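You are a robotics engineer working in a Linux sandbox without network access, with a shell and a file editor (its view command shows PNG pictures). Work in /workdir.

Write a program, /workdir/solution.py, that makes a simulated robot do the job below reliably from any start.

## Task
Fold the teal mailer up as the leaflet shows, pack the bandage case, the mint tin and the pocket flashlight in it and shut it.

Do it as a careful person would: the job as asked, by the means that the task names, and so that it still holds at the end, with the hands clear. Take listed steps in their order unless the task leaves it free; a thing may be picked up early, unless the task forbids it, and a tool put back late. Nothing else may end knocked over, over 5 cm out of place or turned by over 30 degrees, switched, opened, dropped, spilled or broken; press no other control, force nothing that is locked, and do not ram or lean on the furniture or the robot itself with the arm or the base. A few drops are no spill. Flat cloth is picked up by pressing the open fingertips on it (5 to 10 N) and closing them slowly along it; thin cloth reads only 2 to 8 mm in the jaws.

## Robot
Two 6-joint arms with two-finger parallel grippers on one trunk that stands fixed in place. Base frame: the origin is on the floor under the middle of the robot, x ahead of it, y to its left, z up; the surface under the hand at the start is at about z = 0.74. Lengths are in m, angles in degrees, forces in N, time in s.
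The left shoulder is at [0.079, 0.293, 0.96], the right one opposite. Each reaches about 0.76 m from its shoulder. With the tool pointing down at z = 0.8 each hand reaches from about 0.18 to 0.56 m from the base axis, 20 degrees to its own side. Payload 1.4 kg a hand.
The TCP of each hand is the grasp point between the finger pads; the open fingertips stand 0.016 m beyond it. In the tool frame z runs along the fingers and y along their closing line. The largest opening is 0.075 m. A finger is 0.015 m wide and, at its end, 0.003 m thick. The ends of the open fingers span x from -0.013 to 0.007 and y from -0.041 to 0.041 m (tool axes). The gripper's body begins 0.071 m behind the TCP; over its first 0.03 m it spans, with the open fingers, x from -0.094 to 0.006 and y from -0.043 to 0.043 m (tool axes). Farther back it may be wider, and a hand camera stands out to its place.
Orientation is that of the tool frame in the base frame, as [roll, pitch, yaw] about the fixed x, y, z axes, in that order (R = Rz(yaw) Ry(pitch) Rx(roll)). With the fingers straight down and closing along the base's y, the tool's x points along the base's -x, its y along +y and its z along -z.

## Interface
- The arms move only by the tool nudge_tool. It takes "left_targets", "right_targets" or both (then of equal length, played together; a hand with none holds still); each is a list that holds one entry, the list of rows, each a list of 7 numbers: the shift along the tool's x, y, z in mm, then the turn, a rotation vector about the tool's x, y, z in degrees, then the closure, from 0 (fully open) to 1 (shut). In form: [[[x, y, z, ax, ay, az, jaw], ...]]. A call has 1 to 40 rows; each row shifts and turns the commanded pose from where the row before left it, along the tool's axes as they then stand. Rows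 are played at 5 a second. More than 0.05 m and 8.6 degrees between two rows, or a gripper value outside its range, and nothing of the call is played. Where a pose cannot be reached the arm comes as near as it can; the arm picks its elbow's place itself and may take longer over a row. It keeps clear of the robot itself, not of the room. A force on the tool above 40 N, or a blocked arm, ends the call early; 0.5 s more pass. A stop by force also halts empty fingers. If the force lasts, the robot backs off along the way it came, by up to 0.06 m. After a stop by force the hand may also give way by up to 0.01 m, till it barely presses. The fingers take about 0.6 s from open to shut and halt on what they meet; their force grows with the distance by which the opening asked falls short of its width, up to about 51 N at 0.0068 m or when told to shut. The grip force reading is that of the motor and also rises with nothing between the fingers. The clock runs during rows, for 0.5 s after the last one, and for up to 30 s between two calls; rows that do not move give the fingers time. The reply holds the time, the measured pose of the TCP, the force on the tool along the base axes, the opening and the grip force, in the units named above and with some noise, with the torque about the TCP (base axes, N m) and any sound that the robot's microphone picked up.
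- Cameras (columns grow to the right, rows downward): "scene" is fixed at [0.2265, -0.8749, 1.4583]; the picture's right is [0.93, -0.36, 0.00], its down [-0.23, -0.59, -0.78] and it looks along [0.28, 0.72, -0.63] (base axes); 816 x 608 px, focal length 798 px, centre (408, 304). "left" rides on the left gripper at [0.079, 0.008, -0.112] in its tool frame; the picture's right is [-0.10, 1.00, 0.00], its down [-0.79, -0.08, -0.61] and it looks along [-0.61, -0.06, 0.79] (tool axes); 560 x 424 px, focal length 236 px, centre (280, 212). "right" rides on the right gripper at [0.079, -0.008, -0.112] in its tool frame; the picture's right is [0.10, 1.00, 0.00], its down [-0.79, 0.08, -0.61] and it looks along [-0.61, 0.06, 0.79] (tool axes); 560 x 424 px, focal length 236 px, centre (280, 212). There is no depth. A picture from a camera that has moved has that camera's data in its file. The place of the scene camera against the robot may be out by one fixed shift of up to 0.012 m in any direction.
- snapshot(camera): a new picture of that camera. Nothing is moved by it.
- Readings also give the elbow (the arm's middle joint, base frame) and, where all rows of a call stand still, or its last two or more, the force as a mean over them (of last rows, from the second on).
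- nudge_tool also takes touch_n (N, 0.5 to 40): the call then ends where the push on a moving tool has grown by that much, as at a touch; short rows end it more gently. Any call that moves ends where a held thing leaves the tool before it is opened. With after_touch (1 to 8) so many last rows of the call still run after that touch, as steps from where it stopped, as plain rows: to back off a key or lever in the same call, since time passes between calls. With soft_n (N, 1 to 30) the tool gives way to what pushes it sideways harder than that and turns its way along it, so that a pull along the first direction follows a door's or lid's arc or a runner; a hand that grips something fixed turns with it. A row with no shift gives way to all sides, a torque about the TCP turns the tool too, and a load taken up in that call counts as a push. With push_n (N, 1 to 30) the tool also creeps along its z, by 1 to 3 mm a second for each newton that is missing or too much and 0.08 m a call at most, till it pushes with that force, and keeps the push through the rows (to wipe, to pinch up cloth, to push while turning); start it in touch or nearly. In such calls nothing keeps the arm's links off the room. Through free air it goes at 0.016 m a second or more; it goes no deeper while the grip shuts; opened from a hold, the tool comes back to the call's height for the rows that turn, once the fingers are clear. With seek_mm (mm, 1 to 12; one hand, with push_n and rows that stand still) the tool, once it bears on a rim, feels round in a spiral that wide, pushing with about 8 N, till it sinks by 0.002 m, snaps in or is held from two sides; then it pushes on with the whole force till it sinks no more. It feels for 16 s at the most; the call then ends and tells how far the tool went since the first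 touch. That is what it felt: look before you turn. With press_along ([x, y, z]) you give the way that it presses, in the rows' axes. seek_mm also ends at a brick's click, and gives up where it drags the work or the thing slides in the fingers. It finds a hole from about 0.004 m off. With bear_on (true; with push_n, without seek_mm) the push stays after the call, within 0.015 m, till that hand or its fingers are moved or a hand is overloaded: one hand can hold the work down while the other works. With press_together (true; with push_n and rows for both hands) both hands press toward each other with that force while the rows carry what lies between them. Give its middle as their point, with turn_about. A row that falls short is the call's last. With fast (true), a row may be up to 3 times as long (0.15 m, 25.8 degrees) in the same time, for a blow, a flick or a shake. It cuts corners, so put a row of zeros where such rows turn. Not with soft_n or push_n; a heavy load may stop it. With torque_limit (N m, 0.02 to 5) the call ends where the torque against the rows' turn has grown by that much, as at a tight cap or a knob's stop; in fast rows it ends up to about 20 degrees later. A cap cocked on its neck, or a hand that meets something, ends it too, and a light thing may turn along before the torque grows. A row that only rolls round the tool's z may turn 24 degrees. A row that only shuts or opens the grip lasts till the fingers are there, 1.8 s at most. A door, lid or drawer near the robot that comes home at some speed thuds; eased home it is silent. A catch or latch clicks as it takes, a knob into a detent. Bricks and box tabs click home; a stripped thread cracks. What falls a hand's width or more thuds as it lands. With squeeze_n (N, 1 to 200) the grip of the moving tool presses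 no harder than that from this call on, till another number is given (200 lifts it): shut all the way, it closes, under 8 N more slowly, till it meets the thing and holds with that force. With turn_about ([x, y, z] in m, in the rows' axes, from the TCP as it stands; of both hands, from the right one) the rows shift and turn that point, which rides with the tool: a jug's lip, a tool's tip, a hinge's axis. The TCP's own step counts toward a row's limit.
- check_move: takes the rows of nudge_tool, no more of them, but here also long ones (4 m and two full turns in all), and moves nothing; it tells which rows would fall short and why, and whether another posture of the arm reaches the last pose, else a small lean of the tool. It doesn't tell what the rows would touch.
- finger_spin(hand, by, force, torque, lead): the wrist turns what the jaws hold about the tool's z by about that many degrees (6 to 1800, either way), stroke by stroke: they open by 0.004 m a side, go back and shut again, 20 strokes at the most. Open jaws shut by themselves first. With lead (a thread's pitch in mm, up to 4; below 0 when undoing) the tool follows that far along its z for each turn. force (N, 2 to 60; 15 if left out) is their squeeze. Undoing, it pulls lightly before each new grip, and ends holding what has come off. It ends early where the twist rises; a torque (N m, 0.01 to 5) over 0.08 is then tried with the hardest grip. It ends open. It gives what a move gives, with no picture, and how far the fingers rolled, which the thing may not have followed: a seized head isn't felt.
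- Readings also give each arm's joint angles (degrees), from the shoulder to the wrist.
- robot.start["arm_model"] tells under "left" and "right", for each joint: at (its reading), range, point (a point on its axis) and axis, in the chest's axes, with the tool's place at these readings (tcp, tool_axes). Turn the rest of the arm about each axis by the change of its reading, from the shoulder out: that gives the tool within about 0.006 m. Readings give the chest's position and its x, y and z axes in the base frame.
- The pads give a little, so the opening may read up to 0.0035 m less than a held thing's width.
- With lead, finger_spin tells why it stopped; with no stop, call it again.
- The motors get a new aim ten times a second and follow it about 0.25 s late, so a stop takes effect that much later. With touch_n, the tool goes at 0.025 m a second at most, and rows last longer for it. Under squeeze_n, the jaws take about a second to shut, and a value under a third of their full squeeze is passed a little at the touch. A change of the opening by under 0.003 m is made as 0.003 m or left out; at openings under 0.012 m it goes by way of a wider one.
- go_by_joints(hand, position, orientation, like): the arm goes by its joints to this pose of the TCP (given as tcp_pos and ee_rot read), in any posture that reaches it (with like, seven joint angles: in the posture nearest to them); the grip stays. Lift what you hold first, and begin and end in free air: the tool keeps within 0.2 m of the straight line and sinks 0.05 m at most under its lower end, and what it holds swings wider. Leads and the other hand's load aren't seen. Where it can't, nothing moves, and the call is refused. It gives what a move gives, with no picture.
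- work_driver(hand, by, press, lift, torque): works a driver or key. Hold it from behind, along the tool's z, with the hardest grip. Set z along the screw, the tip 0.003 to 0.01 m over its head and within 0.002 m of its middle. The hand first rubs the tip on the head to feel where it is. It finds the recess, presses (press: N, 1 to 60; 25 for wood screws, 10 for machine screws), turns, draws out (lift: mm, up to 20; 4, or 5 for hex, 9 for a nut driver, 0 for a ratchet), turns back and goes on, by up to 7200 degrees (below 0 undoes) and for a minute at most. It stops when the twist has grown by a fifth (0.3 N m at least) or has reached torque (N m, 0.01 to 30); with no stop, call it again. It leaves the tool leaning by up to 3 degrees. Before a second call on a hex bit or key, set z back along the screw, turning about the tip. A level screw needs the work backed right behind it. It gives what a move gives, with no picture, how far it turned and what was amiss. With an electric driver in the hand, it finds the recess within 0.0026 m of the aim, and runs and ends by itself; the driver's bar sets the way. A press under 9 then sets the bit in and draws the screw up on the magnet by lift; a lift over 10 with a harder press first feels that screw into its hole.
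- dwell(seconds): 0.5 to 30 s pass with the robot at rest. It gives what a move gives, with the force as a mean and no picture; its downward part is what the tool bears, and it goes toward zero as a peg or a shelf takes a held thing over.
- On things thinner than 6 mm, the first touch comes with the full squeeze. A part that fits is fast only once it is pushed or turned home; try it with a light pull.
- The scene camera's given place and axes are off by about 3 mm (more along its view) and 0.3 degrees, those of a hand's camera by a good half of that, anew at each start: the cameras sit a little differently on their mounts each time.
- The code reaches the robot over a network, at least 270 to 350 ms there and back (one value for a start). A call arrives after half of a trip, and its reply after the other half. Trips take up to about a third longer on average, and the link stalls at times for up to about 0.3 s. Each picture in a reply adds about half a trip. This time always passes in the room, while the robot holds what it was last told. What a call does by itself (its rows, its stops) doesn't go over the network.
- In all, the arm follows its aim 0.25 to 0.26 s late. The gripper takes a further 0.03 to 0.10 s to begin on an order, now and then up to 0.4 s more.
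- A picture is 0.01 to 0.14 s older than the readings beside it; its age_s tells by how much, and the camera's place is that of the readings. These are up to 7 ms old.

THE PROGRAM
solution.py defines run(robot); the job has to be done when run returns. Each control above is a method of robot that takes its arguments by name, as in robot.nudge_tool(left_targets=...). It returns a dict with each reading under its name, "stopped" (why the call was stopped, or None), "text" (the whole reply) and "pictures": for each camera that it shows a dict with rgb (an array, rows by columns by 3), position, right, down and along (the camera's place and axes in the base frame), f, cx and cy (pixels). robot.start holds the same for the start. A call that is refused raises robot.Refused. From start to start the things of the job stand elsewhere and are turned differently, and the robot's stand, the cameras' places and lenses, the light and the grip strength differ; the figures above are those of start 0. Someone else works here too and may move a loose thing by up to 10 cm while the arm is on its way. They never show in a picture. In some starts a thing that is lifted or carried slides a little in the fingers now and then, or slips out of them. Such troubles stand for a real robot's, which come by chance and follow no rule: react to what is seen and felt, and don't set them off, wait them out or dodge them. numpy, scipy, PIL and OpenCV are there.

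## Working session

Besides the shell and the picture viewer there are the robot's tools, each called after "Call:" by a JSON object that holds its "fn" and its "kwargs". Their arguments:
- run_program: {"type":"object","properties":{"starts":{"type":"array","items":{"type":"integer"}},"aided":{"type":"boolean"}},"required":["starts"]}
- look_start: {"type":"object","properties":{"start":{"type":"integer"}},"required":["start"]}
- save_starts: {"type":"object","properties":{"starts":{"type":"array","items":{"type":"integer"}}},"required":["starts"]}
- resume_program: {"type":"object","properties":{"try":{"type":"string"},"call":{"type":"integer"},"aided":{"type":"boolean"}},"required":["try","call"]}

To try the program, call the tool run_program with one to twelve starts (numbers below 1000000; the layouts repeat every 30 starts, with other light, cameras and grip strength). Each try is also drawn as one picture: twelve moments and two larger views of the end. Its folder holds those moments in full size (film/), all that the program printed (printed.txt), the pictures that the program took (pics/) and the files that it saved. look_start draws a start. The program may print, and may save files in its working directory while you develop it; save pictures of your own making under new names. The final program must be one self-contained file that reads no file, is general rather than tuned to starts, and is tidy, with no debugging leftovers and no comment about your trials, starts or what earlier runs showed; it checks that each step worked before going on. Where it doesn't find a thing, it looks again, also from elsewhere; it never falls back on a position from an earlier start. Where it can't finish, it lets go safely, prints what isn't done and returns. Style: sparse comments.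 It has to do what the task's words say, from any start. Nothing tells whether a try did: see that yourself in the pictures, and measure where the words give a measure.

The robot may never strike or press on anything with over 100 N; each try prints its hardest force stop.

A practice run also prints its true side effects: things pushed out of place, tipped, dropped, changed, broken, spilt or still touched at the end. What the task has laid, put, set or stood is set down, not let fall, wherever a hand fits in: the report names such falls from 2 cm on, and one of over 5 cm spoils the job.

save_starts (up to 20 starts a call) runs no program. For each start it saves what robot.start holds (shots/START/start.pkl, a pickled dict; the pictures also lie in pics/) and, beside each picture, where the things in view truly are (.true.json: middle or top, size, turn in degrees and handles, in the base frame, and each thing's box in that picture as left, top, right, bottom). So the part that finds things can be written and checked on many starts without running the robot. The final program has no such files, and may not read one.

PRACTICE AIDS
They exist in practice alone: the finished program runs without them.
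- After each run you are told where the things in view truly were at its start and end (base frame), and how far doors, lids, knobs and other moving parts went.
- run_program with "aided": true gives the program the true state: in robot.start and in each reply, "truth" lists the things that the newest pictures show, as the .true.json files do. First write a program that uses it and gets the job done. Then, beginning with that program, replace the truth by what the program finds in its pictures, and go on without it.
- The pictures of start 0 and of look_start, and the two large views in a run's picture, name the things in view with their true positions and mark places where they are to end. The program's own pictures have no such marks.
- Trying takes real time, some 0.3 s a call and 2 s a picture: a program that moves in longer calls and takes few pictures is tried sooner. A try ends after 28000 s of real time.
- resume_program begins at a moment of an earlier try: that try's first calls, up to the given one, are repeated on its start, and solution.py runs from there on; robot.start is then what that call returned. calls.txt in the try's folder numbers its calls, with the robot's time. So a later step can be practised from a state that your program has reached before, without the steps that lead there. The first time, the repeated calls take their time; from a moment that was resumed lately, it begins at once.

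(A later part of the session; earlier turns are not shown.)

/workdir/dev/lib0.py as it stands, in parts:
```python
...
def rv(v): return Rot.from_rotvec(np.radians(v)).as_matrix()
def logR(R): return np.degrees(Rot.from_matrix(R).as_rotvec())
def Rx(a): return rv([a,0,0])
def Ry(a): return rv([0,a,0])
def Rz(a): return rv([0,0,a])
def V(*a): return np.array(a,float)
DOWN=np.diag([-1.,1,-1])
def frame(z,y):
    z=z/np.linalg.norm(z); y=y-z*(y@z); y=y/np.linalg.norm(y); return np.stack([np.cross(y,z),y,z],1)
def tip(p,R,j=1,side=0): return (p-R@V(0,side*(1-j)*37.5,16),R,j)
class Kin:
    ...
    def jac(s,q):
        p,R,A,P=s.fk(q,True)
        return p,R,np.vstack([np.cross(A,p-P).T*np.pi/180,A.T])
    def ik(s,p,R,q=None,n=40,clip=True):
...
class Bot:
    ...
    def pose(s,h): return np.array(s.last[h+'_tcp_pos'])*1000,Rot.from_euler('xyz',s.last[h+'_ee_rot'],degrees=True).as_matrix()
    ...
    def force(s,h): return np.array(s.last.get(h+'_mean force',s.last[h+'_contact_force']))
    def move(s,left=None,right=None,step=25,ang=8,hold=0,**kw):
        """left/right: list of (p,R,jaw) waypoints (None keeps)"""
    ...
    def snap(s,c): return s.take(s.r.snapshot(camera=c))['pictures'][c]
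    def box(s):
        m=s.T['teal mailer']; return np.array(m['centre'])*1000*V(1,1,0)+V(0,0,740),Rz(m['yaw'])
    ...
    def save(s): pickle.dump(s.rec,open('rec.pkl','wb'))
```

```bash
cd /workdir; cat > solution.py <<'EOF'
import sys; sys.path.insert(0,'/workdir/dev')
from lib0 import *
def run(robot):
    b=Bot(robot); o,B=b.box(); D=[]
    rng=np.random.default_rng(int(o[0]*7+o[1]))
    def shot(h):
        p=b.snap(h); D.append(dict(h=h,pic=p,q=b.q(h),pose=b.pose(h),cmd=list(b.cmd[h]),F=b.force(h),T=dict(b.T)))
    park={'left':V(300,300,950),'right':V(300,-300,950)}
    for h,s in(('right',1),('left',-1)):
        g='left' if s>0 else 'right'
        b.move(**{g:[(park[g],DOWN,0)]},step=45)
        for yaw in (0,0,0,0,-45,-45,-90,-90,-90,-90,-120,45):
            for t in range(50):
                p=V(rng.uniform(270,470),s*rng.uniform(-200,60),rng.uniform(790,880))
                R=Rx(rng.uniform(-25,25))@Ry(rng.uniform(-30,8))@Rz(s*yaw)@DOWN
                q,e=b.kin[h].ik(p,R,b.q(h))
                if e<.5 and np.all(q>b.kin[h].lim[:,0]+5) and np.all(q<b.kin[h].lim[:,1]-5): break
            b.move(**{h:[(p,R,0)]},step=45,hold=2); shot(h)
        p=o+V(-30,-s*40,0)
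        b.move(**{h:[tip(p+V(0,0,80),DOWN),tip(p+V(0,0,10),DOWN)]},hold=2);shot(h)
        for d in (-8,-20,-35,-20,-8,10):
            b.move(**{h:[tip(p+V(0,0,d),DOWN)]},step=6,hold=2);shot(h)
        b.move(**{h:[tip(p+V(0,0,150),DOWN)]})
    pickle.dump((robot.start,D),open('cal.pkl','wb'))
EOF
```

```text
(no output)
```

Call:
{"fn": "run_program", "kwargs": {"starts": [30,29,3], "aided": true}}

```text
start 30: the program ran to its end; ended at 112 s after 80 calls; force stops 0; side effects: none; picture: runs/015_start30/film.png
truly, at the start (base frame, m): teal mailer middle [0.404, -0.029, 0.741], turned -96.0 degrees; bandage case middle [0.353, 0.296, 0.748], turned 60.0 degrees; teal mailer inside top [0.408, -0.029, 0.743], turned -96.0 degrees; mint tin middle [0.558, 0.266, 0.748], turned 144.0 degrees; pocket flashlight middle [0.424, -0.342, 0.748], turned -22.0 degrees; teal mailer left front ear middle [0.323, 0.108, 0.741], turned to -0.0 degrees (shut 90.0, open 0.0); teal mailer right front ear middle [0.295, -0.145, 0.741], turned to -0.0 degrees (shut 90.0, open 0.0); teal mailer front wall middle [0.308, -0.018, 0.741], turned to 0.0 degrees (shut 90.0, open 0.0); teal mailer right outer wall middle [0.389, -0.167, 0.741], turned to 0.0 degrees (shut 90.0, open 0.0); teal mailer left outer wall middle [0.42, 0.109, 0.741], turned to 0.0 degrees (shut 90.0, open 0.0); teal mailer left wall top middle [0.424, 0.148, 0.741], turned to 0.0 degrees (shut 90.0, open 0.0); teal mailer right wall top middle [0.385, -0.206, 0.741], turned to 0.0 degrees (shut 90.0, open 0.0); teal mailer left inner wall middle [0.428, 0.186, 0.741], turned to 0.0 degrees (shut 90.0, open 0.0); teal mailer right inner wall middle [0.38, -0.244, 0.741],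 turned to 0.0 degrees (shut 90.0, open 0.0); teal mailer right back ear middle [0.485, -0.166, 0.741], turned to 0.0 degrees (shut 90.0, open 0.0); teal mailer back wall middle [0.501, -0.04, 0.741], turned to -0.0 degrees (shut 90.0, open 0.0)
truly, at the end (base frame, m): teal mailer middle [0.404, -0.029, 0.742], turned -96.0 degrees; bandage case middle [0.353, 0.296, 0.748], turned 60.0 degrees; teal mailer inside top [0.408, -0.029, 0.743], turned -96.0 degrees; mint tin middle [0.558, 0.266, 0.748], turned 144.0 degrees; pocket flashlight middle [0.424, -0.342, 0.748], turned -22.0 degrees; teal mailer front wall middle [0.308, -0.018, 0.742], turned to 0.0 degrees (shut 90.0, open 0.0); teal mailer left outer wall middle [0.42, 0.109, 0.742], turned to 0.0 degrees (shut 90.0, open 0.0); teal mailer left front ear middle [0.323, 0.108, 0.742], turned to 0.0 degrees (shut 90.0, open 0.0); teal mailer back wall middle [0.501, -0.04, 0.742], turned to -0.0 degrees (shut 90.0, open 0.0); teal mailer left wall top middle [0.424, 0.148, 0.742], turned to -0.0 degrees (shut 90.0, open 0.0); teal mailer left back ear middle [0.513, 0.087, 0.742], turned to 0.0 degrees (shut 90.0, open 0.0); teal mailer right front ear middle [0.295, -0.145, 0.742], turned to 0.0 degrees (shut 90.0, open 0.0); teal mailer right inner wall middle [0.38, -0.244, 0.742], turned to -0.0 degrees (shut 90.0, open 0.0); teal mailer right outer wall middle [0.389, -0.167, 0.742], turned to 0.0 degrees (shut 90.0, open 0.0); teal mailer left inner wall middle [0.428, 0.186, 0.742], turned to -0.0 degrees (shut 90.0, open 0.0); teal mailer right wall top middle [0.385, -0.206, 0.742], turned to -0.0 degrees (shut 90.0, open 0.0)
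truly, parts that move: teal mailer left front ear turns from 90 (shut) to 0 (open) degrees: -0 at the start, -0 to -0 on the way, 0 at the end; teal mailer right front ear turns from 90 (shut) to 0 (open) degrees: -0 at the start, -0 to -0 on the way, 0 at the end; teal mailer front wall turns from 90 (shut) to 0 (open) degrees: 0 at the start, 0 to 0 on the way, 0 at the end; teal mailer right outer wall turns from 90 (shut) to 0 (open) degrees: 0 at the start, 0 to 0 on the way, 0 at the end; teal mailer left outer wall turns from 90 (shut) to 0 (open) degrees: 0 at the start, 0 to 0 on the way, 0 at the end; teal mailer left wall top turns from 90 (shut) to 0 (open) degrees: 0 at the start, 0 to 0 on the way, -0 at the end; teal mailer right wall top turns from 90 (shut) to 0 (open) degrees: 0 at the start, 0 to 0 on the way, -0 at the end; teal mailer left inner wall turns from 90 (shut) to 0 (open) degrees: 0 at the start, 0 to 0 on the way, -0 at the end

start 29: the program ran to its end; ended at 108 s after 80 calls; force stops 0; side effects: none; picture: runs/015_start29/film.png
truly, at the start (base frame, m): teal mailer middle [0.38, 0.06, 0.741], turned -100.0 degrees; bandage case middle [0.413, 0.421, 0.748], turned -52.0 degrees; teal mailer inside top [0.384, 0.059, 0.743], turned -100.0 degrees; mint tin middle [0.604, 0.262, 0.748], turned 12.0 degrees; pocket flashlight middle [0.477, -0.294, 0.748], turned -158.0 degrees; teal mailer right front ear middle [0.264, -0.05, 0.741], turned to -0.0 degrees (shut 90.0, open 0.0); teal mailer right outer wall middle [0.356, -0.077, 0.741], turned to 0.0 degrees (shut 90.0, open 0.0); teal mailer right wall top middle [0.35, -0.116, 0.741], turned to 0.0 degrees (shut 90.0, open 0.0); teal mailer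 right inner wall middle [0.343, -0.153, 0.741], turned to 0.0 degrees (shut 90.0, open 0.0); teal mailer front wall middle [0.284, 0.076, 0.741], turned to 0.0 degrees (shut 90.0, open 0.0); teal mailer right back ear middle [0.452, -0.082, 0.741], turned to 0.0 degrees (shut 90.0, open 0.0); teal mailer back wall middle [0.475, 0.043, 0.741], turned to -0.0 degrees (shut 90.0, open 0.0); teal mailer left front ear middle [0.307, 0.202, 0.741], turned to -0.0 degrees (shut 90.0, open 0.0); teal mailer right lid wing middle [0.55, -0.09, 0.741], turned to 0.0 degrees (shut 90.0, open 0.0); teal mailer left inner wall middle [0.416, 0.273, 0.741], turned to 0.0 degrees (shut 90.0, open 0.0); teal mailer left outer wall middle [0.403, 0.197, 0.741], turned to 0.0 degrees (shut 90.0, open 0.0)
truly, at the end (base frame, m): teal mailer middle [0.38, 0.06, 0.741], turned -100.0 degrees; bandage case middle [0.413, 0.421, 0.748], turned -52.0 degrees; teal mailer inside top [0.384, 0.059, 0.743], turned -100.0 degrees; mint tin middle [0.604, 0.262, 0.748], turned 12.0 degrees; pocket flashlight middle [0.477, -0.294, 0.748], turned -158.0 degrees; teal mailer front wall middle [0.284, 0.076, 0.742], turned to 0.0 degrees (shut 90.0, open 0.0); teal mailer left outer wall middle [0.403, 0.197, 0.741], turned to -0.0 degrees (shut 90.0, open 0.0); teal mailer left front ear middle [0.307, 0.202, 0.742], turned to 0.0 degrees (shut 90.0, open 0.0); teal mailer left wall top middle [0.41, 0.235, 0.741], turned to -0.0 degrees (shut 90.0, open 0.0); teal mailer back wall middle [0.475, 0.043, 0.742], turned to 0.0 degrees (shut 90.0, open 0.0); teal mailer left back ear middle [0.495, 0.169, 0.742], turned to 0.0 degrees (shut 90.0, open 0.0); teal mailer left inner wall middle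 [0.416, 0.273, 0.741], turned to 0.0 degrees (shut 90.0, open 0.0); teal mailer right front ear middle [0.264, -0.05, 0.742], turned to 0.0 degrees (shut 90.0, open 0.0); teal mailer right outer wall middle [0.356, -0.077, 0.741], turned to -0.0 degrees (shut 90.0, open 0.0); teal mailer right inner wall middle [0.343, -0.153, 0.741], turned to 0.0 degrees (shut 90.0, open 0.0); teal mailer right back ear middle [0.452, -0.082, 0.742], turned to 0.0 degrees (shut 90.0, open 0.0)
truly, parts that move: teal mailer right front ear turns from 90 (shut) to 0 (open) degrees: -0 at the start, -0 to -0 on the way, 0 at the end; teal mailer right outer wall turns from 90 (shut) to 0 (open) degrees: 0 at the start, 0 to 0 on the way, -0 at the end; teal mailer right wall top turns from 90 (shut) to 0 (open) degrees: 0 at the start, 0 to 0 on the way, 0 at the end; teal mailer right inner wall turns from 90 (shut) to 0 (open) degrees: 0 at the start, 0 to 0 on the way, 0 at the end; teal mailer front wall turns from 90 (shut) to 0 (open) degrees: 0 at the start, 0 to 0 on the way, 0 at the end; teal mailer right back ear turns from 90 (shut) to 0 (open) degrees: 0 at the start, 0 to 0 on the way, 0 at the end; teal mailer back wall turns from 90 (shut) to 0 (open) degrees: -0 at the start, -0 to -0 on the way, 0 at the end; teal mailer left front ear turns from 90 (shut) to 0 (open) degrees: -0 at the start, -0 to -0 on the way, 0 at the end

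start 3: the program ran to its end; ended at 108 s after 80 calls; force stops 0; side effects: none; picture: runs/015_start3/film.png
truly, at the start (base frame, m): teal mailer middle [0.431, -0.043, 0.741], turned -103.0 degrees; bandage case middle [0.736, 0.201, 0.748], turned 137.0 degrees; teal mailer inside top [0.435, -0.043, 0.743], turned -103.0 degrees; mint tin middle [0.416, 0.267, 0.748], turned 153.0 degrees; pocket flashlight middle [0.615, -0.283, 0.748], turned -153.0 degrees; teal mailer right outer wall middle [0.4, -0.178, 0.741], turned to 0.0 degrees (shut 90.0, open 0.0); teal mailer right wall top middle [0.391, -0.216, 0.741], turned to 0.0 degrees (shut 90.0, open 0.0); teal mailer right front ear middle [0.309, -0.145, 0.741], turned to -0.0 degrees (shut 90.0, open 0.0); teal mailer right inner wall middle [0.382, -0.253, 0.741], turned to 0.0 degrees (shut 90.0, open 0.0); teal mailer right back ear middle [0.495, -0.189, 0.741], turned to 0.0 degrees (shut 90.0, open 0.0); teal mailer front wall middle [0.337, -0.02, 0.741], turned to 0.0 degrees (shut 90.0, open 0.0); teal mailer back wall middle [0.526, -0.065, 0.741], turned to -0.0 degrees (shut 90.0, open 0.0); teal mailer right lid wing middle [0.592, -0.202, 0.741], turned to 0.0 degrees (shut 90.0, open 0.0); teal mailer lid middle [0.619, -0.087, 0.741], turned to -0.0 degrees (shut 90.0, open 0.0); teal mailer left front ear middle [0.367, 0.104, 0.741], turned to -0.0 degrees (shut 90.0, open 0.0); teal mailer left outer wall middle [0.463, 0.093, 0.741], turned to 0.0 degrees (shut 90.0, open 0.0)
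truly, at the end (base frame, m): teal mailer middle [0.431, -0.043, 0.741], turned -103.0 degrees; bandage case middle [0.736, 0.201, 0.748], turned 137.0 degrees; teal mailer inside top [0.435, -0.043, 0.743], turned -103.0 degrees; pocket flashlight middle [0.615, -0.283, 0.748], turned -153.0 degrees; teal mailer front wall middle [0.337, -0.02, 0.742], turned to 0.0 degrees (shut 90.0, open 0.0); teal mailer left outer wall middle [0.463, 0.093, 0.742], turned to 0.0 degrees (shut 90.0, open 0.0); teal mailer left front ear middle [0.367, 0.104, 0.742], turned to -0.0 degrees (shut 90.0, open 0.0); teal mailer back wall middle [0.526, -0.065, 0.741], turned to -0.0 degrees (shut 90.0, open 0.0); teal mailer left wall top middle [0.472, 0.131, 0.742], turned to -0.0 degrees (shut 90.0, open 0.0); teal mailer left back ear middle [0.554, 0.06, 0.742], turned to 0.0 degrees (shut 90.0, open 0.0); teal mailer right inner wall middle [0.382, -0.253, 0.741], turned to 0.0 degrees (shut 90.0, open 0.0); teal mailer right outer wall middle [0.4, -0.178, 0.741], turned to -0.0 degrees (shut 90.0, open 0.0); teal mailer right front ear middle [0.309, -0.145, 0.742], turned to -0.0 degrees (shut 90.0, open 0.0); teal mailer right wall top middle [0.391, -0.216, 0.741], turned to 0.0 degrees (shut 90.0, open 0.0); teal mailer left inner wall middle [0.481, 0.168, 0.741], turned to -0.0 degrees (shut 90.0, open 0.0); teal mailer right back ear middle [0.495, -0.189, 0.742], turned to 0.0 degrees (shut 90.0, open 0.0)
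truly, parts that move: teal mailer right outer wall turns from 90 (shut) to 0 (open) degrees: 0 at the start, 0 to 0 on the way, -0 at the end; teal mailer right wall top turns from 90 (shut) to 0 (open) degrees: 0 at the start, 0 to 0 on the way, 0 at the end; teal mailer right front ear turns from 90 (shut) to 0 (open) degrees: -0 at the start, -0 to -0 on the way, -0 at the end; teal mailer right inner wall turns from 90 (shut) to 0 (open) degrees: 0 at the start, 0 to 0 on the way, 0 at the end; teal mailer right back ear turns from 90 (shut) to 0 (open) degrees: 0 at the start, 0 to 0 on the way, 0 at the end; teal mailer front wall turns from 90 (shut) to 0 (open) degrees: 0 at the start, 0 to 0 on the way, 0 at the end; teal mailer back wall turns from 90 (shut) to 0 (open) degrees: -0 at the start, -0 to -0 on the way, -0 at the end; teal mailer right lid wing turns from 90 (shut) to 0 (open) degrees: 0 at the start, 0 to 0 on the way, 0 at the end
```

```bash
cd /workdir; cat runs/015*/log.txt | cut -c1-160; ls runs/015_start30/pics | grep png | tr '\n' ' '; python3 - <<'EOF'
import pickle,numpy as np
from PIL import Image
S,D=pickle.load(open('runs/015_start30/cal.pkl','rb'))
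ims=[D[i]['pic']['rgb'] for i in (0,2,5,7,12,15)]
Image.fromarray(np.vstack([np.hstack(ims[:3]),np.hstack(ims[3:])])).save('tmp/a.png')
EOF
```

```text
EXTRA right hand out of reach, approached as far as the arm can row 2 (row 2: joint 6 at its end (1 is at the shoulder); short by 0.006 m and 3.0 degrees)
EXTRA left hand out of reach, approached as far as the arm can row 2 (row 2: joint 6 at its end (1 is at the shoulder); short by 0.01 m and 3.0 degrees)
EXTRA right hand out of reach, approached as far as the arm can row 2 (row 2: joint 6 at its end (1 is at the shoulder); short by 0.005 m and 1.0 degrees)
EXTRA left hand out of reach, approached as far as the arm can row 1 (row 1: joint 6 at its end (1 is at the shoulder); short by 0.016 m and 3.0 degrees)
EXTRA right hand out of reach, approached as far as the arm can row 3 (row 3: joint 6 at its end (1 is at the shoulder); short by 0.019 m and 6.0 degrees)
EXTRA left hand out of reach, approached as far as the arm can row 3 (row 3: joint 6 at its end (1 is at the shoulder); short by 0.01 m and 7.0 degrees)
000_left.png 000_right.png 000_scene.png 003_right.png 006_right.png 008_right.png 010_right.png 013_right.png 016_right.png 018_right.png 021_right.png 023_right.png 026_right.png 028_right.png 031_right.png 033_right.png 036_right.png 038_right.png 040_right.png 043_right.png 045_right.png 047_right.png 052_left.png 055_left.png 058_left.png 060_left.png 063_left.png 065_left.png 068_left.png 070_left.png 072_left.png 075_left.png 077_left.png 080_left.png 082_left.png 085_left.png 087_left.png 089_left.png 092_left.png 094_left.png 096_left.png 
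```

View /workdir/tmp/a.png

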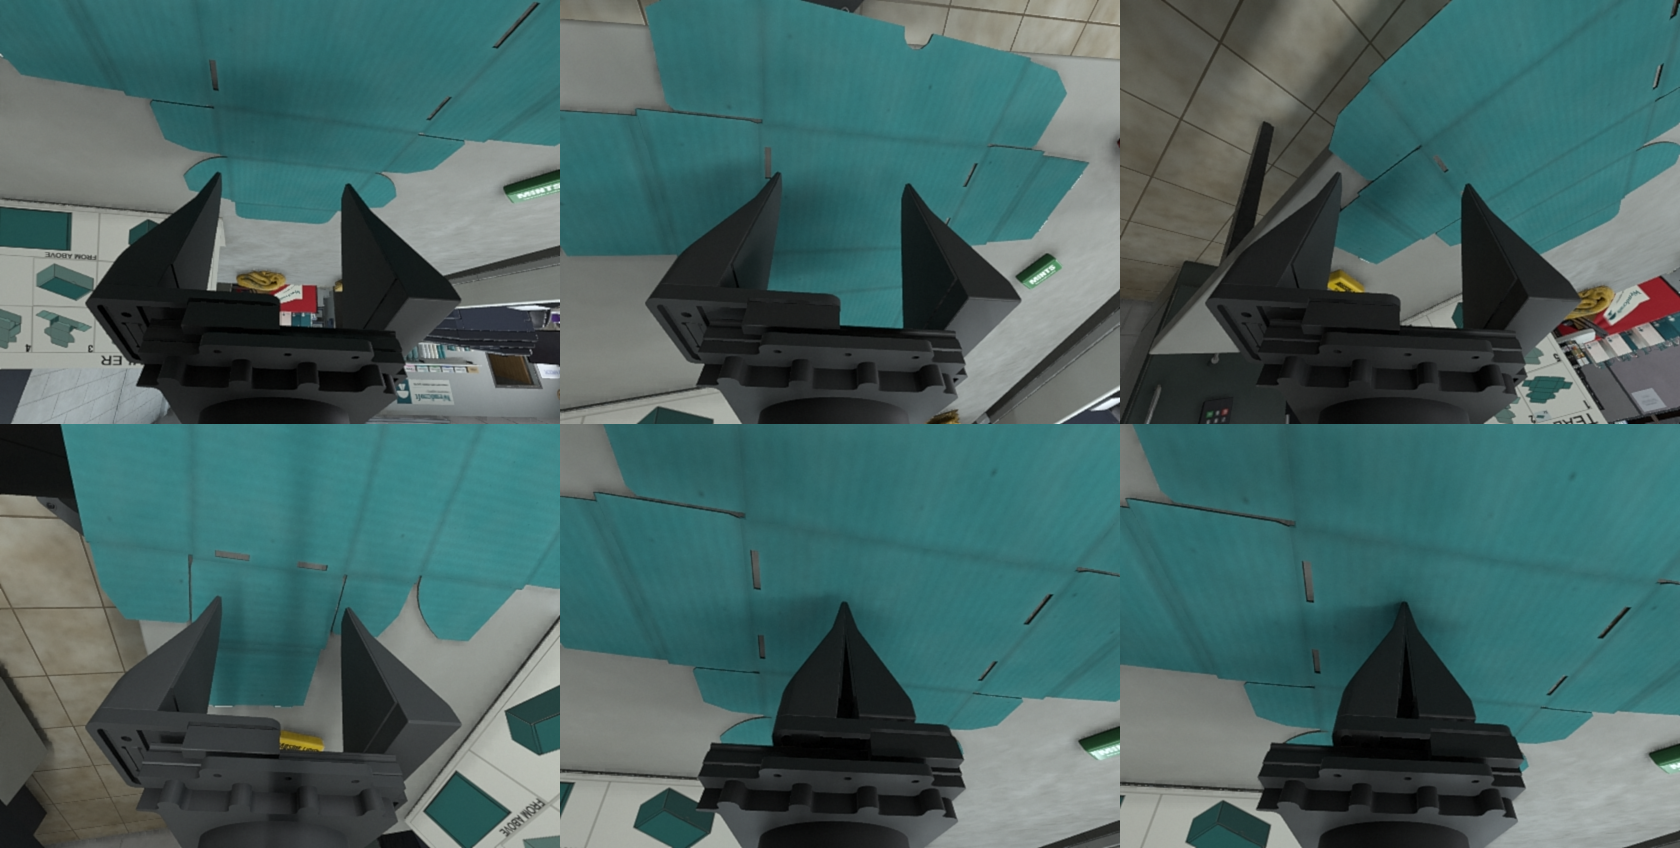

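```bash
cd /workdir; cat > dev/vis.py <<'EOF'
import numpy as np, cv2
from lib0 import *
from scipy.ndimage import map_coordinates
T=2.5
def _arc(cx,cy,r,a0,a1,n=5): return [(cx+r*np.cos(a),cy+r*np.sin(a)) for a in np.radians(np.linspace(a0,a1,n))]
def _model():
    M={'base':(None,None,None,[(-103.2,-61.5),(103.2,-61.5),(103.2,61.5),(-103.2,61.5)]),
       'front':('base',(0,-61.5),(0,-1),[(-99.8,-61.5),(-99.8,-132)]+_arc(0,-132,10,180,0,7)+[(99.8,-132),(99.8,-61.5)]),
       'back':('base',(0,61.5),(0,1),[(-99.8,61.5),(99.8,61.5),(99.8,132.6),(-99.8,132.6)]),
       'lid':('back',(0,132.6),(0,1),[(-92.2,132.6),(92.2,132.6),(92.2,252),(-92.2,252)]),
       'tuck':('lid',(0,252),(0,1),[(-88,252),(88,252)]+_arc(68,296,20,0,90)+_arc(-68,296,20,90,180))}
    for s,n in((1,'R'),(-1,'L')):
        def add(k,par,x,pts,my=1):
            pts=[(s*a,my*b) for a,b in pts]
            M[k+n]=(par if par in M and par+n not in M else par+n,(s*x,0),(s,0),pts if s*my>0 else pts[::-1])
        ear=[(99.8,64.5),(158,64.5),(158,115),(137,129),(99.8,129)]
        add('fear','front',99.8,ear,-1);add('bear','back',99.8,ear)
        add('outer','base',103.2,[(103.2,-61.5),(174.3,-61.5),(174.3,61.5),(103.2,61.5)])
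        add('top','outer',174.3,[(174.3,-61.5),(181.1,-61.5),(181.1,61.5),(174.3,61.5)])
        add('inner','top',181.1,[(181.1,-58.5),(251,-56),(251,56),(181.1,58.5)])
        add('wing','lid',92.2,[(92.2+w,132.6+a) for a,w in((3,0),(4,10),(12,27),(30,46),(53,62),(90,63),(111,0))])
    return M
MODEL=_model()
def frames(ang):
    F={}
    for k,(par,h,o,_) in MODEL.items():
        if par is None: F[k]=(np.eye(3),np.zeros(3));continue
        R,t=F[par];a=ang.get(k,0)
        if a:
            Q=rv(V(o[1],-o[0],0)*a);c=V(*h,T/2);F[k]=(R@Q,t+R@(c-Q@c))
        else: F[k]=(R,t)
    return F
def _samples():
    S={}
    for k,m in MODEL.items():
        P=np.array(m[3],float);pts=[];tan=[]
        for a,b in zip(P,np.roll(P,-1,0)):
            L=np.linalg.norm(b-a);n=max(1,int(round(L/6)))
            for u in (np.arange(n)+.5)/n: pts.append(a+(b-a)*u);tan.append((b-a)/L)
        S[k]=(np.array(pts),np.array(tan))
    return S
SAMP=_samples()
class Cam:
    def __init__(s,pic):
        s.rgb=np.asarray(pic['rgb']);s.f=pic['f'];s.c=V(pic['cx'],pic['cy'])-.5
        s.p=np.array(pic['position'])*1000
        s.R=Rot.from_matrix(np.stack([pic['right'],pic['down'],pic['along']],1)).as_matrix()
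        im=s.rgb.astype(np.float32);r,g,b=im[...,0],im[...,1],im[...,2]
        s.lum=im.mean(2)
        s.teal=(np.minimum(g,b*1.12)-r)/(g+b+20)*2
        s.chroma=(g+b)/2-r
        s.h,s.w=s.lum.shape
def project(c,R,p,X):
    Y=(X-p)@R;z=np.maximum(Y[...,2:],1e-3)
    return Y[...,:2]/z*c.f+c.c,Y[...,2]
def clip(Y,z0=15):
    out=[]
    for a,b in zip(Y,np.roll(Y,-1,0)):
        if a[2]>=z0: out.append(a)
        if (a[2]>=z0)!=(b[2]>=z0): out.append(a+(b-a)*(z0-a[2])/(b[2]-a[2]))
    return np.array(out)
def outline(c,R,p,ang):
    """R,p: camera in box frame. -> panel names, flat points, image points, image normals"""
    F=frames(ang);mask=np.zeros((c.h*2,c.w*2),np.uint8);out=[]
    for k,m in MODEL.items():
        Q,t=F[k];z=T if (p-t)@Q[:,2]>T/2 else 0
        P=np.c_[np.array(m[3]),np.full(len(m[3]),z)]@Q.T+t
        Y=clip((P-p)@R)
        if len(Y)<3: continue
        uv=(Y[:,:2]/Y[:,2:]*c.f+c.c)*2+.5
        cv2.fillPoly(mask,[np.round(uv*8).astype(np.int32)],1,shift=3)
        pts,tan=SAMP[k];X=np.c_[pts,np.full(len(pts),z)];W=X@Q.T+t
        u,d=project(c,R,p,W);u2,_=project(c,R,p,W+np.c_[tan,0*tan[:,0]]@Q.T)
        e=u2-u;e/=np.linalg.norm(e,axis=1)[:,None]+1e-9
        n=np.c_[-e[:,1],e[:,0]]*(1 if z else -1)
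        ok=(d>25)&(u[:,0]>3)&(u[:,0]<c.w-4)&(u[:,1]>3)&(u[:,1]<c.h-4)
        out.append((np.array([k]*ok.sum(),dtype='U8'),X[ok],u[ok],n[ok]))
    K,X,U,N=[np.concatenate(a) for a in zip(*out)]
    def at(v): 
        v=np.round(v*2+.5).astype(int);return mask[np.clip(v[:,1],0,c.h*2-1),np.clip(v[:,0],0,c.w*2-1)]
    ok=(at(U+1.5*N)==0)&(at(U+3*N)==0)
    return K[ok],X[ok],U[ok],N[ok],mask[::2,::2]
def search(c,U,N,r):
    s=np.arange(-r-3,r+3.01,.5 if r<8 else 1);ds=s[1]-s[0]
    Q=U[:,None]+s[None,:,None]*N[:,None];co=[Q[...,1],Q[...,0]]
    te,ch,lu=[map_coordinates(a,co,order=1,mode='nearest') for a in(c.teal,c.chroma,c.lum)]
    k=int(3/ds);j=int(1/ds)
    g=ch[:,k-j:len(s)-k-j]-ch[:,k+j:len(s)-k+j]
    ok=(te[:,:-2*k]>.25)&(te[:,2*k:]<.17)&(lu[:,2*k:]>.65*lu[:,:-2*k])&(g>8)
    ok[:,1:]&=g[:,1:]>=g[:,:-1];ok[:,:-1]&=g[:,:-1]>=g[:,1:];ok[:,[0,-1]]=False
    ss=s[k:-k];cost=np.where(ok,np.abs(ss),1e9);i=cost.argmin(1);a=np.arange(len(U));good=ok[a,i]
    i=np.clip(i,1,len(ss)-2);y0,y1,y2=g[a,i-1],g[a,i],g[a,i+1]
    return ss[i]+ds*np.clip(.5*(y0-y2)/np.minimum(y0-2*y1+y2,-1e-6),-1,1),good
def place(K,X,ang):
    F=frames(ang);W=np.empty_like(X)
    for k in set(K): m=K==k;W[m]=X[m]@F[k][0].T+F[k][1]
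    return W
def fit(views,x0,sig,radii=(30,20,12,8,5,3,3)):
    """views(x) -> [(cam,R,p,ang)] with the camera in the box frame"""
    x0=np.array(x0,float);x=x0.copy();sig=np.array(sig,float)
    for r in radii:
        obs=[]
        for c,R,p,ang in views(x):
            K,X,U,N,_=outline(c,R,p,ang)
            d,g=search(c,U,N,r) if len(U) else (np.zeros(0),np.zeros(0,bool))
            obs.append((K[g],X[g],U[g]+d[g,None]*N[g],N[g],len(g)))
        def res(x): return np.concatenate([((project(c,R,p,place(K,X,ang))[0]-U)*N).sum(1) for (c,R,p,ang),(K,X,U,N,_) in zip(views(x),obs)])
        e=res(x);J=np.stack([(res(x+np.eye(len(x))[i]*.02)-e)/.02 for i in range(len(x))],1);dx=np.zeros(len(x))
        for sc in (r/2,r/4,r/5):
            w=1/(1+((e+J@dx)/sc)**2)**2/max(1,r/3)**2
            H=J.T@(J*w[:,None])+np.diag(1/sig**2)
            dx=-np.linalg.solve(H,J.T@(w*e)+(x-x0)/sig**2)
        x+=dx
    return x,np.linalg.inv(H),e+J@dx,obs
def draw(c,R,p,ang,sc=2):
    im=cv2.resize(c.rgb,None,fx=sc,fy=sc,interpolation=cv2.INTER_CUBIC)
    K,X,U,N,_=outline(c,R,p,ang)
    for u in U: cv2.circle(im,tuple(np.round(((u+.5)*sc-.5)*8).astype(int).tolist()),8,(255,0,0),-1,cv2.LINE_AA,3)
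    return im
def truebox(Tr):
    m=Tr['teal mailer'];o=np.array(m['centre'])*1000*V(1,1,0)+V(0,0,740);a=m['yaw']
    if 'left inner wall' in Tr and 'right inner wall' in Tr:
        d=np.array(Tr['right inner wall']['centre'])-Tr['left inner wall']['centre'];a=np.degrees(np.arctan2(d[1],d[0]))
    return o,a
EOF
cat > tmp/cal1.py <<'EOF'
import sys; sys.path.insert(0,'/workdir/dev')
from vis import *
import time
from PIL import Image
ALL={}
for st in (30,29,3):
    S,D=pickle.load(open(f'/workdir/runs/015_start{st}/cal.pkl','rb'))
    o,a=truebox(D[11]['T']);B=Rz(a);print(st,o,a);ims=[]
    for i,d in enumerate(D):
        c=Cam(d['pic']);tp=d['pose'][0]
        def views(x):
            Q=rv(x[3:]);return [(c,B.T@Q@c.R,B.T@(tp+x[:3]+Q@(c.p-tp)-o),{})]
        t=time.time();x,C,e,obs=fit(views,np.zeros(6),[8,8,8,4,4,4],(40,30,20,12,8,5,3,3))
        d['x']=x;d['C']=C;d['obs']=obs[0];d['e']=e
        if st==30: print(d['h'][0],np.round(d['q']).astype(int),np.round(x,1),np.round(np.sqrt(np.diag(C))[:3],1),len(e),obs[0][4],round(np.median(abs(e)),2),np.round(d['F'][2]),round(time.time()-t,2))
        if i in(0,2,5,7): ims.append(draw(*views(x)[0],1.5))
        d['pic']={k:v for k,v in d['pic'].items() if k!='rgb'}
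    ALL[st]=(o,a,S['arm_model'],D)
    if st==30: Image.fromarray(np.vstack([np.hstack(ims[:2]),np.hstack(ims[2:])])).save('/workdir/tmp/a.png')
pickle.dump(ALL,open('/workdir/tmp/cal1.pkl','wb'))
EOF
python3 tmp/cal1.py
```

```text
30 [404. -29. 740.] -96.3694392061123
r [ 35  27 101  30 105  32] [ 1.4 -2.3  1.3  1.7 -1.  -2.9] [0.4 1.2 0.6] 168 185 0.26 1.0 0.04
r [23 42 83 51 72 24] [ 1.5 -1.3 -3.2 -0.1 -0.5 -2.9] [0.3 0.6 0.4] 117 265 0.28 -0.0 0.05
r [28 37 96 45 76 27] [ 2.7 -2.9 -4.2 -0.1 -0.6 -3.1] [0.3 0.3 0.3] 124 312 0.3 -0.0 0.05
r [ 45  53  72  67 101  46] [ 4.1 -1.6 -5.9  0.6 -2.  -3.3] [0.1 0.5 0.3] 125 313 0.18 0.0 0.05
r [ 42  42  90  44 121  80] [-0.2 -4.1 -1.7  1.4 -2.1 -2.3] [0.5 0.8 0.3] 157 207 0.23 -1.0 0.04
r [ 30   5 141  19  96  75] [ 1.3 -4.7 -0.8  1.  -1.1 -2.7] [0.3 0.7 0.9] 132 202 0.23 0.0 0.04
r [ 16  29 103  39  91 105] [-0.9 -5.6 -1.1  0.6 -0.9 -3. ] [0.6 0.7 0.4] 115 169 0.28 0.0 0.04
r [ 15  22 122  27  82 105] [-0.9 -4.9 -1.6  0.2 -0.4 -3. ] [0.6 0.6 0.6] 102 164 0.35 -1.0 0.04
r [ 26  25 121  21 106 112] [-0.7 -7.7  0.4  1.2 -1.4 -3.1] [0.5 0.5 0.6] 114 158 0.21 0.0 0.03
r [  6  21 118  33  82  97] [-1.2 -4.9 -1.3  0.  -0.5 -3. ] [0.5 0.6 0.4] 112 162 0.33 -1.0 0.03
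r [ 17  19 118  36  92 117] [-0.6 -6.6 -1.2  0.3 -0.9 -3.3] [0.7 0.6 0.4] 112 168 0.4 -1.0 0.04
r [ 33  23 108  52  84 -12] [ 1.6  0.1 -3.9  0.2 -1.3 -3.4] [0.2 0.3 0.5] 159 325 0.2 0.0 0.04
r [33 46 88 45 90 33] [ 2.6 -3.9 -4.   0.4 -1.5 -3.1] [0.3 0.7 0.6] 96 222 0.23 1.0 0.04
r [33 48 89 43 90 33] [ 3.  -3.9 -3.6  0.4 -1.4 -3.2] [0.3 0.5 0.4] 88 208 0.22 4.0 0.04
r [33 48 89 43 90 33] [ 2.9 -3.9 -3.   0.4 -1.4 -3.1] [0.3 0.5 0.4] 89 208 0.26 9.0 0.04
r [33 48 89 43 90 33] [ 3.1 -4.  -2.3  0.5 -1.4 -3.1] [0.3 0.6 0.4] 91 209 0.24 15.0 0.04
r [33 48 89 43 90 33] [ 2.8 -3.7 -2.9  0.4 -1.4 -3.2] [0.4 0.6 0.4] 90 208 0.24 9.0 0.04
r [33 48 89 43 90 33] [ 3.  -4.1 -3.6  0.4 -1.4 -3.1] [0.3 0.7 0.5] 91 208 0.27 4.0 0.04
r [33 48 89 44 90 33] [ 2.5 -3.2 -4.1  0.3 -1.5 -3.2] [0.4 0.4 0.3] 90 212 0.23 -1.0 0.04
l [26 49 68 64 82 25] [ 1.6 -0.5 -3.3 -0.9 -3.3  0.3] [0.2 0.4 0.4] 178 249 0.29 -0.0 0.04
l [ 44  18 134  -3  88  49] [-2.3 -3.6  4.7 -1.7 -2.6  0.2] [0.3 0.5 0.3] 194 302 0.17 -1.0 0.04
l [15 45 80 53 72 15] [ 0.9  0.4 -2.5 -0.3 -3.4  0.2] [0.2 0.3 0.5] 186 249 0.26 -0.0 0.04
l [ 33  16 136  -4  88  37] [-0.4 -1.4  5.5 -1.3 -3.   0.4] [0.3 0.3 0.3] 195 251 0.23 -1.0 0.04
l [ 51  25 104  35 114  91] [-3.2 -6.9  3.  -1.9 -2.2  0.5] [0.2 0.8 0.4] 196 239 0.32 -0.0 0.04
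l [ 16  16 138   4  71  68] [-2.1  0.5  3.1 -0.6 -3.4  0. ] [0.4 0.5 0.6] 168 223 0.29 2.0 0.04
l [ 20  31 109  25  94 109] [-1.8 -0.3  4.9 -0.7 -3.1  0.4] [0.4 0.4 0.3] 114 168 0.28 0.0 0.03
l [ 16  29  97  47  80 108] [-2.5 -1.5  1.6 -0.4 -3.2  0.2] [0.7 0.9 0.6] 125 158 0.29 -1.0 0.03
l [ 23  14 126  28  94 112] [-2.4 -2.1  4.8 -0.9 -3.   0.4] [0.5 0.7 0.9] 126 153 0.3 -1.0 0.03
l [ 20  14 116  36 106 106] [-0.8 -1.5  6.4 -1.7 -2.5  0.3] [1.  1.  0.6] 92 102 0.31 -0.0 0.03
l [ 19  15 115  34 101 117] [-1.1 -2.1  6.6 -1.3 -2.5  0.3] [1.1 1.  0.6] 96 133 0.27 0.0 0.03
l [ 14  23 101  36  80 -27] [ 2.5  0.5  3.1 -0.4 -3.5  0.5] [0.3 0.2 0.5] 204 264 0.14 0.0 0.04
l [38 53 75 51 90 39] [ 0.8 -2.8 -3.  -1.5 -3.   0.2] [0.3 0.4 0.3] 117 222 0.22 1.0 0.04
l [38 55 75 49 90 39] [ 0.8 -2.4 -2.3 -1.5 -2.9  0.1] [0.4 0.5 0.3] 105 213 0.23 4.0 0.04
l [38 55 75 49 90 39] [ 0.9 -2.3 -1.8 -1.6 -2.9  0.1] [0.4 0.5 0.3] 103 213 0.25 9.0 0.03
l [38 55 75 49 90 39] [ 0.5 -2.2 -1.6 -1.6 -3.   0.2] [0.5 0.7 0.4] 101 212 0.22 15.0 0.04
l [38 55 75 49 90 39] [ 0.6 -2.3 -2.1 -1.5 -2.9  0.2] [0.5 0.7 0.4] 102 213 0.2 9.0 0.04
l [38 55 75 49 90 39] [ 0.8 -2.1 -2.3 -1.5 -2.9  0.2] [0.5 0.7 0.4] 101 212 0.24 5.0 0.04
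l [38 55 75 49 90 39] [ 1.3 -3.4 -3.1 -1.6 -3.2  0.3] [0.4 0.4 0.2] 103 212 0.22 -0.0 0.03
29 [380.  60. 740.] -99.7238454409356
3 [431. -43. 740.] -103.23293408450029
```

View /workdir/tmp/a.png

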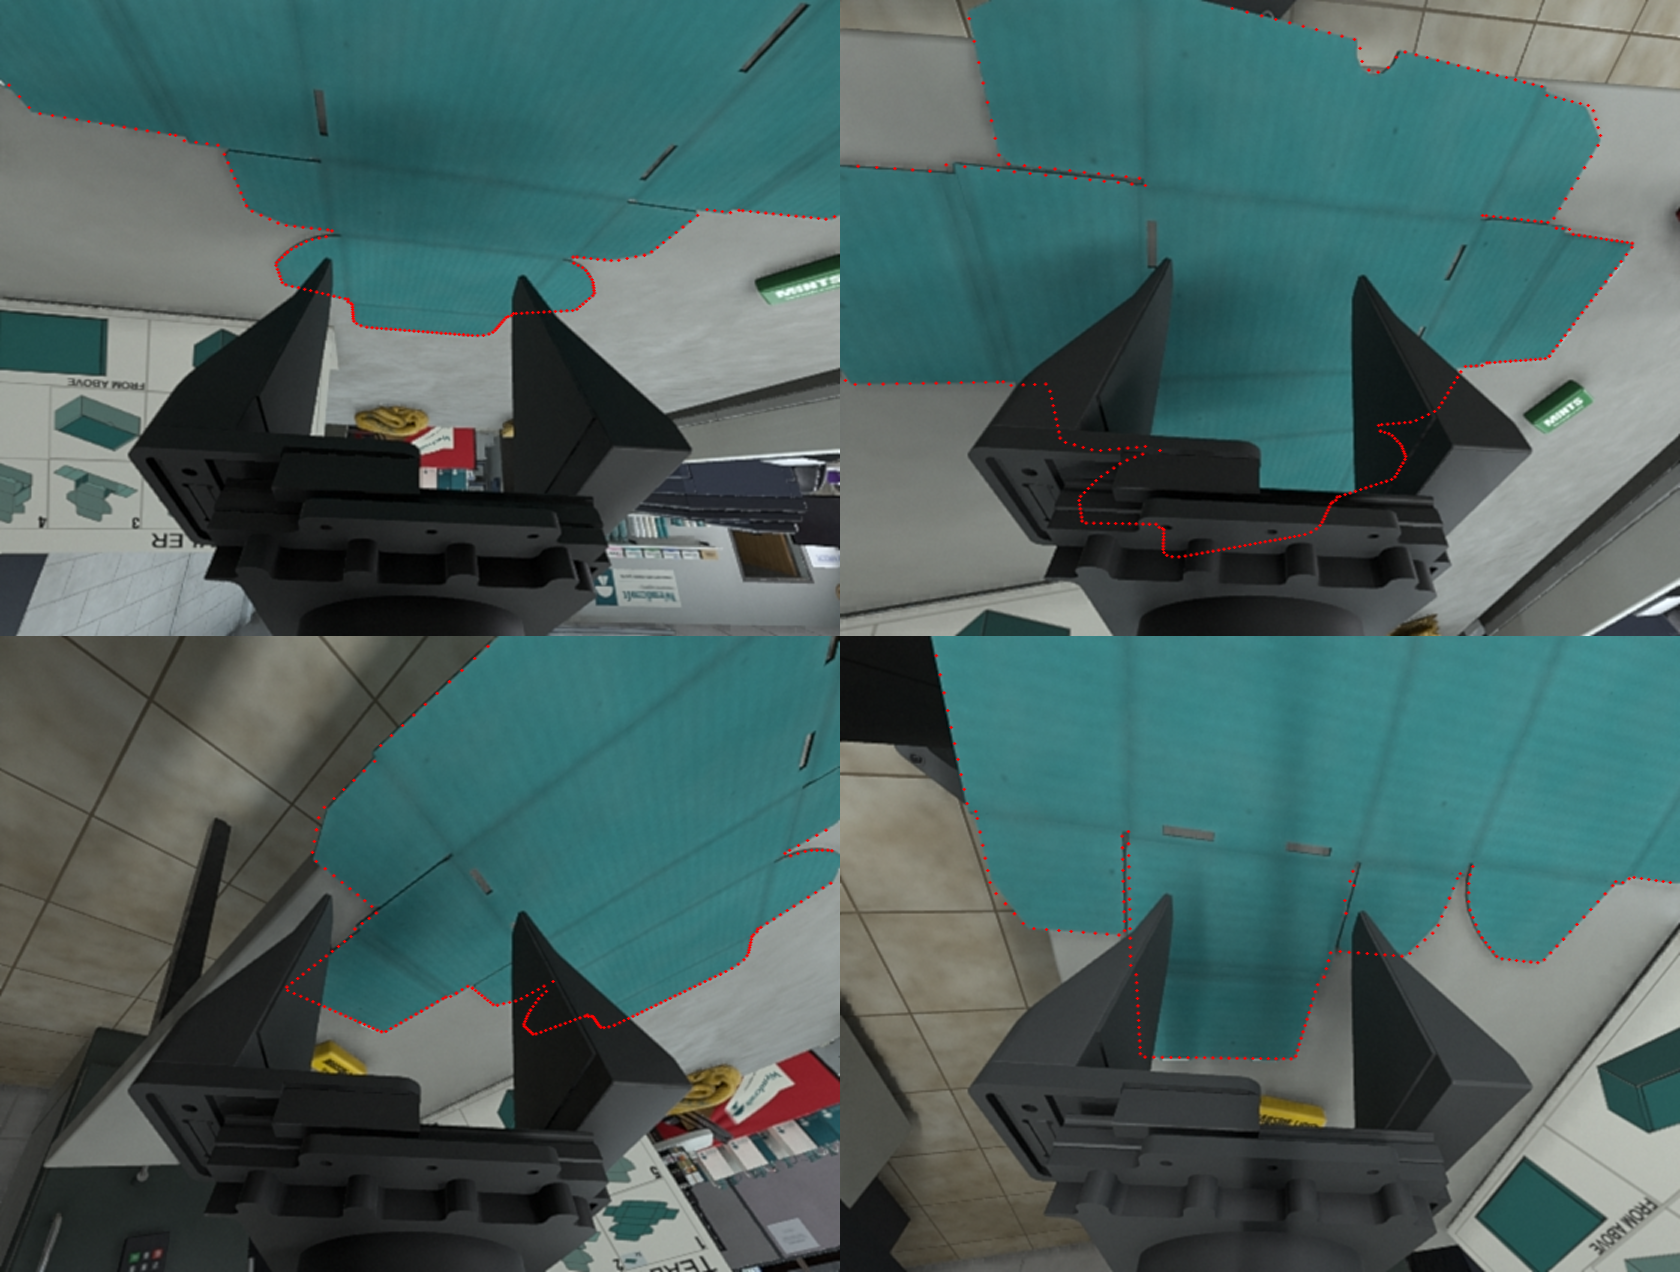

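```bash
cd /workdir; cat > tmp/cal2.py <<'EOF'
import sys; sys.path.insert(0,'/workdir/dev')
from vis import *
from scipy.optimize import least_squares
np.set_printoptions(precision=2,suppress=True,linewidth=200)
ALL=pickle.load(open('/workdir/tmp/cal1.pkl','rb'))
for st,(o,a,am,D) in ALL.items():
  for h in('right','left'):
    k=Kin(am[h]);E=[d for d in D if d['h']==h][:13]
    E=[d for d in E if np.median(abs(d['e']))<.5 and len(d['e'])>60]
    def res(x,raw=False):
        out=[]
        for d in E:
            q=d['q'];p0,R0,A,P=k.fk(q,True)
            lev=lambda i,c:np.cross(c-P[i],V(0,0,-1))@A[i]/300
            w=P[4]
            dq=x[:6]+V(0,x[9]*lev(1,(P[2]+2*w+p0)/4),x[10]*lev(2,w),x[11]*lev(3,p0),0,0)
            p,R=k.fk(q+dq);Q=R@R0.T
            e=np.r_[p-p0+R@x[6:9],logR(Q)]-d['x']
            L=np.linalg.cholesky(np.linalg.inv(d['C']+np.diag([.3,.3,.3,.1,.1,.1])**2))
            out.append(e if raw else L.T@e)
        if raw: return np.array(out)
        return np.r_[np.concatenate(out),x[:6]/3,x[6:9]/1.5,x[9:]/sg]
    for sg in (1e-3,2):
        r=least_squares(res,np.zeros(12));print(st,h,len(E),r.x,'rms',res(r.x,True).std(0))
print(k.lim.tolist())
EOF
python3 tmp/cal2.py
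```

```text
30 right 13 [-0.26 -0.55  2.26 -2.77  0.33  2.85 -2.48 -1.14 -2.72  0.    0.   -0.  ] rms [1.01 1.03 1.07 0.12 0.24 0.23]
30 right 13 [-0.26 -2.1   3.23 -2.38  0.37  2.88 -2.12 -1.19 -0.73  1.16 -1.23  0.82] rms [1.   0.74 0.78 0.13 0.21 0.23]
30 left 13 [ 0.55 -1.71  2.96 -4.29  0.64  0.63  0.38  2.05 -1.88  0.    0.   -0.  ] rms [1.23 2.26 2.35 0.35 0.4  0.13]
30 left 13 [ 0.53 -4.37  2.94 -3.92  0.64  0.62  0.93  2.68  0.96  1.97  0.02  1.02] rms [0.68 2.4  1.37 0.35 0.44 0.13]
29 right 13 [-0.76  0.86 -0.84  0.75 -1.2  -1.95 -3.2   0.15 -0.53 -0.    0.    0.  ] rms [0.85 1.36 0.44 0.27 0.19 0.18]
29 right 13 [-0.75  0.42 -1.23  0.87 -1.1  -1.93 -2.69  0.32  1.12  0.12  0.49  1.09] rms [0.62 1.34 0.41 0.24 0.14 0.17]
29 left 13 [-0.97  3.   -4.66  5.59  0.27 -0.34 -2.05  2.89  3.79 -0.   -0.    0.  ] rms [1.71 3.02 2.41 0.34 0.28 0.18]
29 left 13 [-1.28  5.68 -6.3   5.16  0.11 -0.72 -0.58  2.87  0.1  -1.84  1.7   0.27] rms [1.81 2.89 1.77 0.37 0.45 0.18]
3 right 13 [-0.33  1.09 -2.13  3.24  1.57  0.55  0.42 -0.11  1.55 -0.    0.    0.  ] rms [1.61 1.78 1.17 0.24 0.29 0.25]
3 right 13 [-0.32  2.7  -4.27  2.87  1.54  0.55  0.3  -0.55 -0.16 -1.36  2.52 -0.62] rms [1.23 1.9  0.7  0.28 0.3  0.25]
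3 left 12 [-1.72  1.77 -1.34  1.86 -1.95  1.03  1.05  0.65 -3.3  -0.   -0.    0.  ] rms [1.   2.3  2.29 0.25 0.28 0.2 ]
3 left 12 [-1.71  2.97 -2.36  1.8  -1.85  1.03  1.85  0.96 -4.35 -0.79  0.86  0.6 ] rms [0.86 2.38 1.87 0.33 0.36 0.21]
[[-148.0, 173.0], [-88.0, 118.0], [2.0, 175.0], [-88.0, 88.0], [2.0, 178.0], [-118.0, 118.0]]
```

```bash
cd /workdir; cat > tmp/stiff.py <<'EOF'
import sys,glob; sys.path.insert(0,'/workdir/dev')
from lib0 import *
np.set_printoptions(precision=2,suppress=True,linewidth=200)
for st in (30,3):
  am=pickle.load(open(f'/workdir/shots/{st%30}/start.pkl','rb'))['arm_model']
  rec=pickle.load(open(f'/workdir/runs/014_start{st}/rec.pkl','rb'))
  for h in('right','left'):
    k=Kin(am[h]);A=[];b=[];DQ=[]
    for r in rec:
        if h not in r: continue
        cmd,pose,q,F=r[h]
        q1,e=k.ik(*pose,q);qc,e=k.ik(cmd[0],cmd[1],q)
        if np.linalg.norm(cmd[0]-pose[0])<.01: continue
        p,R,J=k.jac(q1);J=np.vstack([J[:3]*180/np.pi/1000,J[3:]])
        dq=np.radians(qc-q1);A.append(-(np.linalg.inv(J).T*dq)[:3]);b.append(F);DQ.append(np.r_[np.degrees(dq),np.linalg.norm(F)])
    A=np.vstack(A);b=np.concatenate(b);K=np.linalg.lstsq(A,b,rcond=None)[0];print(st,h,K,(A@K-b).std())
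    DQ=np.array(DQ);f=DQ[DQ[:,6]<3,:6];print('  free dq mean',f.mean(0),'sd',f.std(0),'max',abs(f).max(0))
print(k.pt,k.ax,k.p0)
EOF
python3 tmp/stiff.py
```

```text
30 right [ 65.33  14.34   1.26   6.4  -87.92 -10.2 ] 4.016435506829933
  free dq mean [ 0.4   0.82  0.1  -1.52  0.39  0.33] sd [0.89 4.28 1.7  5.36 2.05 0.61] max [ 3.31 14.43  5.49 19.2   6.76  1.71]
30 left [74.39 55.23 39.49 21.27 22.69 -1.04] 2.425464022148019
  free dq mean [ 0.04  0.15 -0.09  0.37 -0.17  0.05] sd [0.18 0.97 0.57 0.76 0.69 0.36] max [0.35 1.79 0.82 1.89 1.24 0.86]
3 right [ 23.52   1.32  -0.95   0.19 -11.75  -6.01] 3.7901372687638877
  free dq mean [  0.26  10.48   3.84 -15.17  -0.02   0.08] sd [0.77 9.76 6.3  8.84 1.93 1.78] max [ 1.85 36.65 16.04 29.03  4.97  4.69]
3 left [ 31.96  39.22 -24.55  30.81  24.8  -17.7 ] 2.928729117702278
  free dq mean [ 0.15 -0.72  0.36 -0.52 -1.2   0.55] sd [1.02 0.84 0.66 1.16 0.66 0.93] max [1.5  2.07 1.14 1.78 2.07 1.93]
[[  60.   300.   919.1]
 [  76.6  311.1  960. ]
 [  94.4  323.  1223.1]
 [ 302.6  462.4 1252.9]
 [ 335.9  484.8 1179.3]
 [ 303.1  463.3 1143.6]] [[ 0.    0.   -1.  ]
 [-0.56  0.83  0.  ]
 [-0.56  0.83  0.  ]
 [-0.56  0.83  0.  ]
 [ 0.83  0.56  0.01]
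 [-0.   -0.02  1.  ]] [ 259.2  465.2 1012.6]
```

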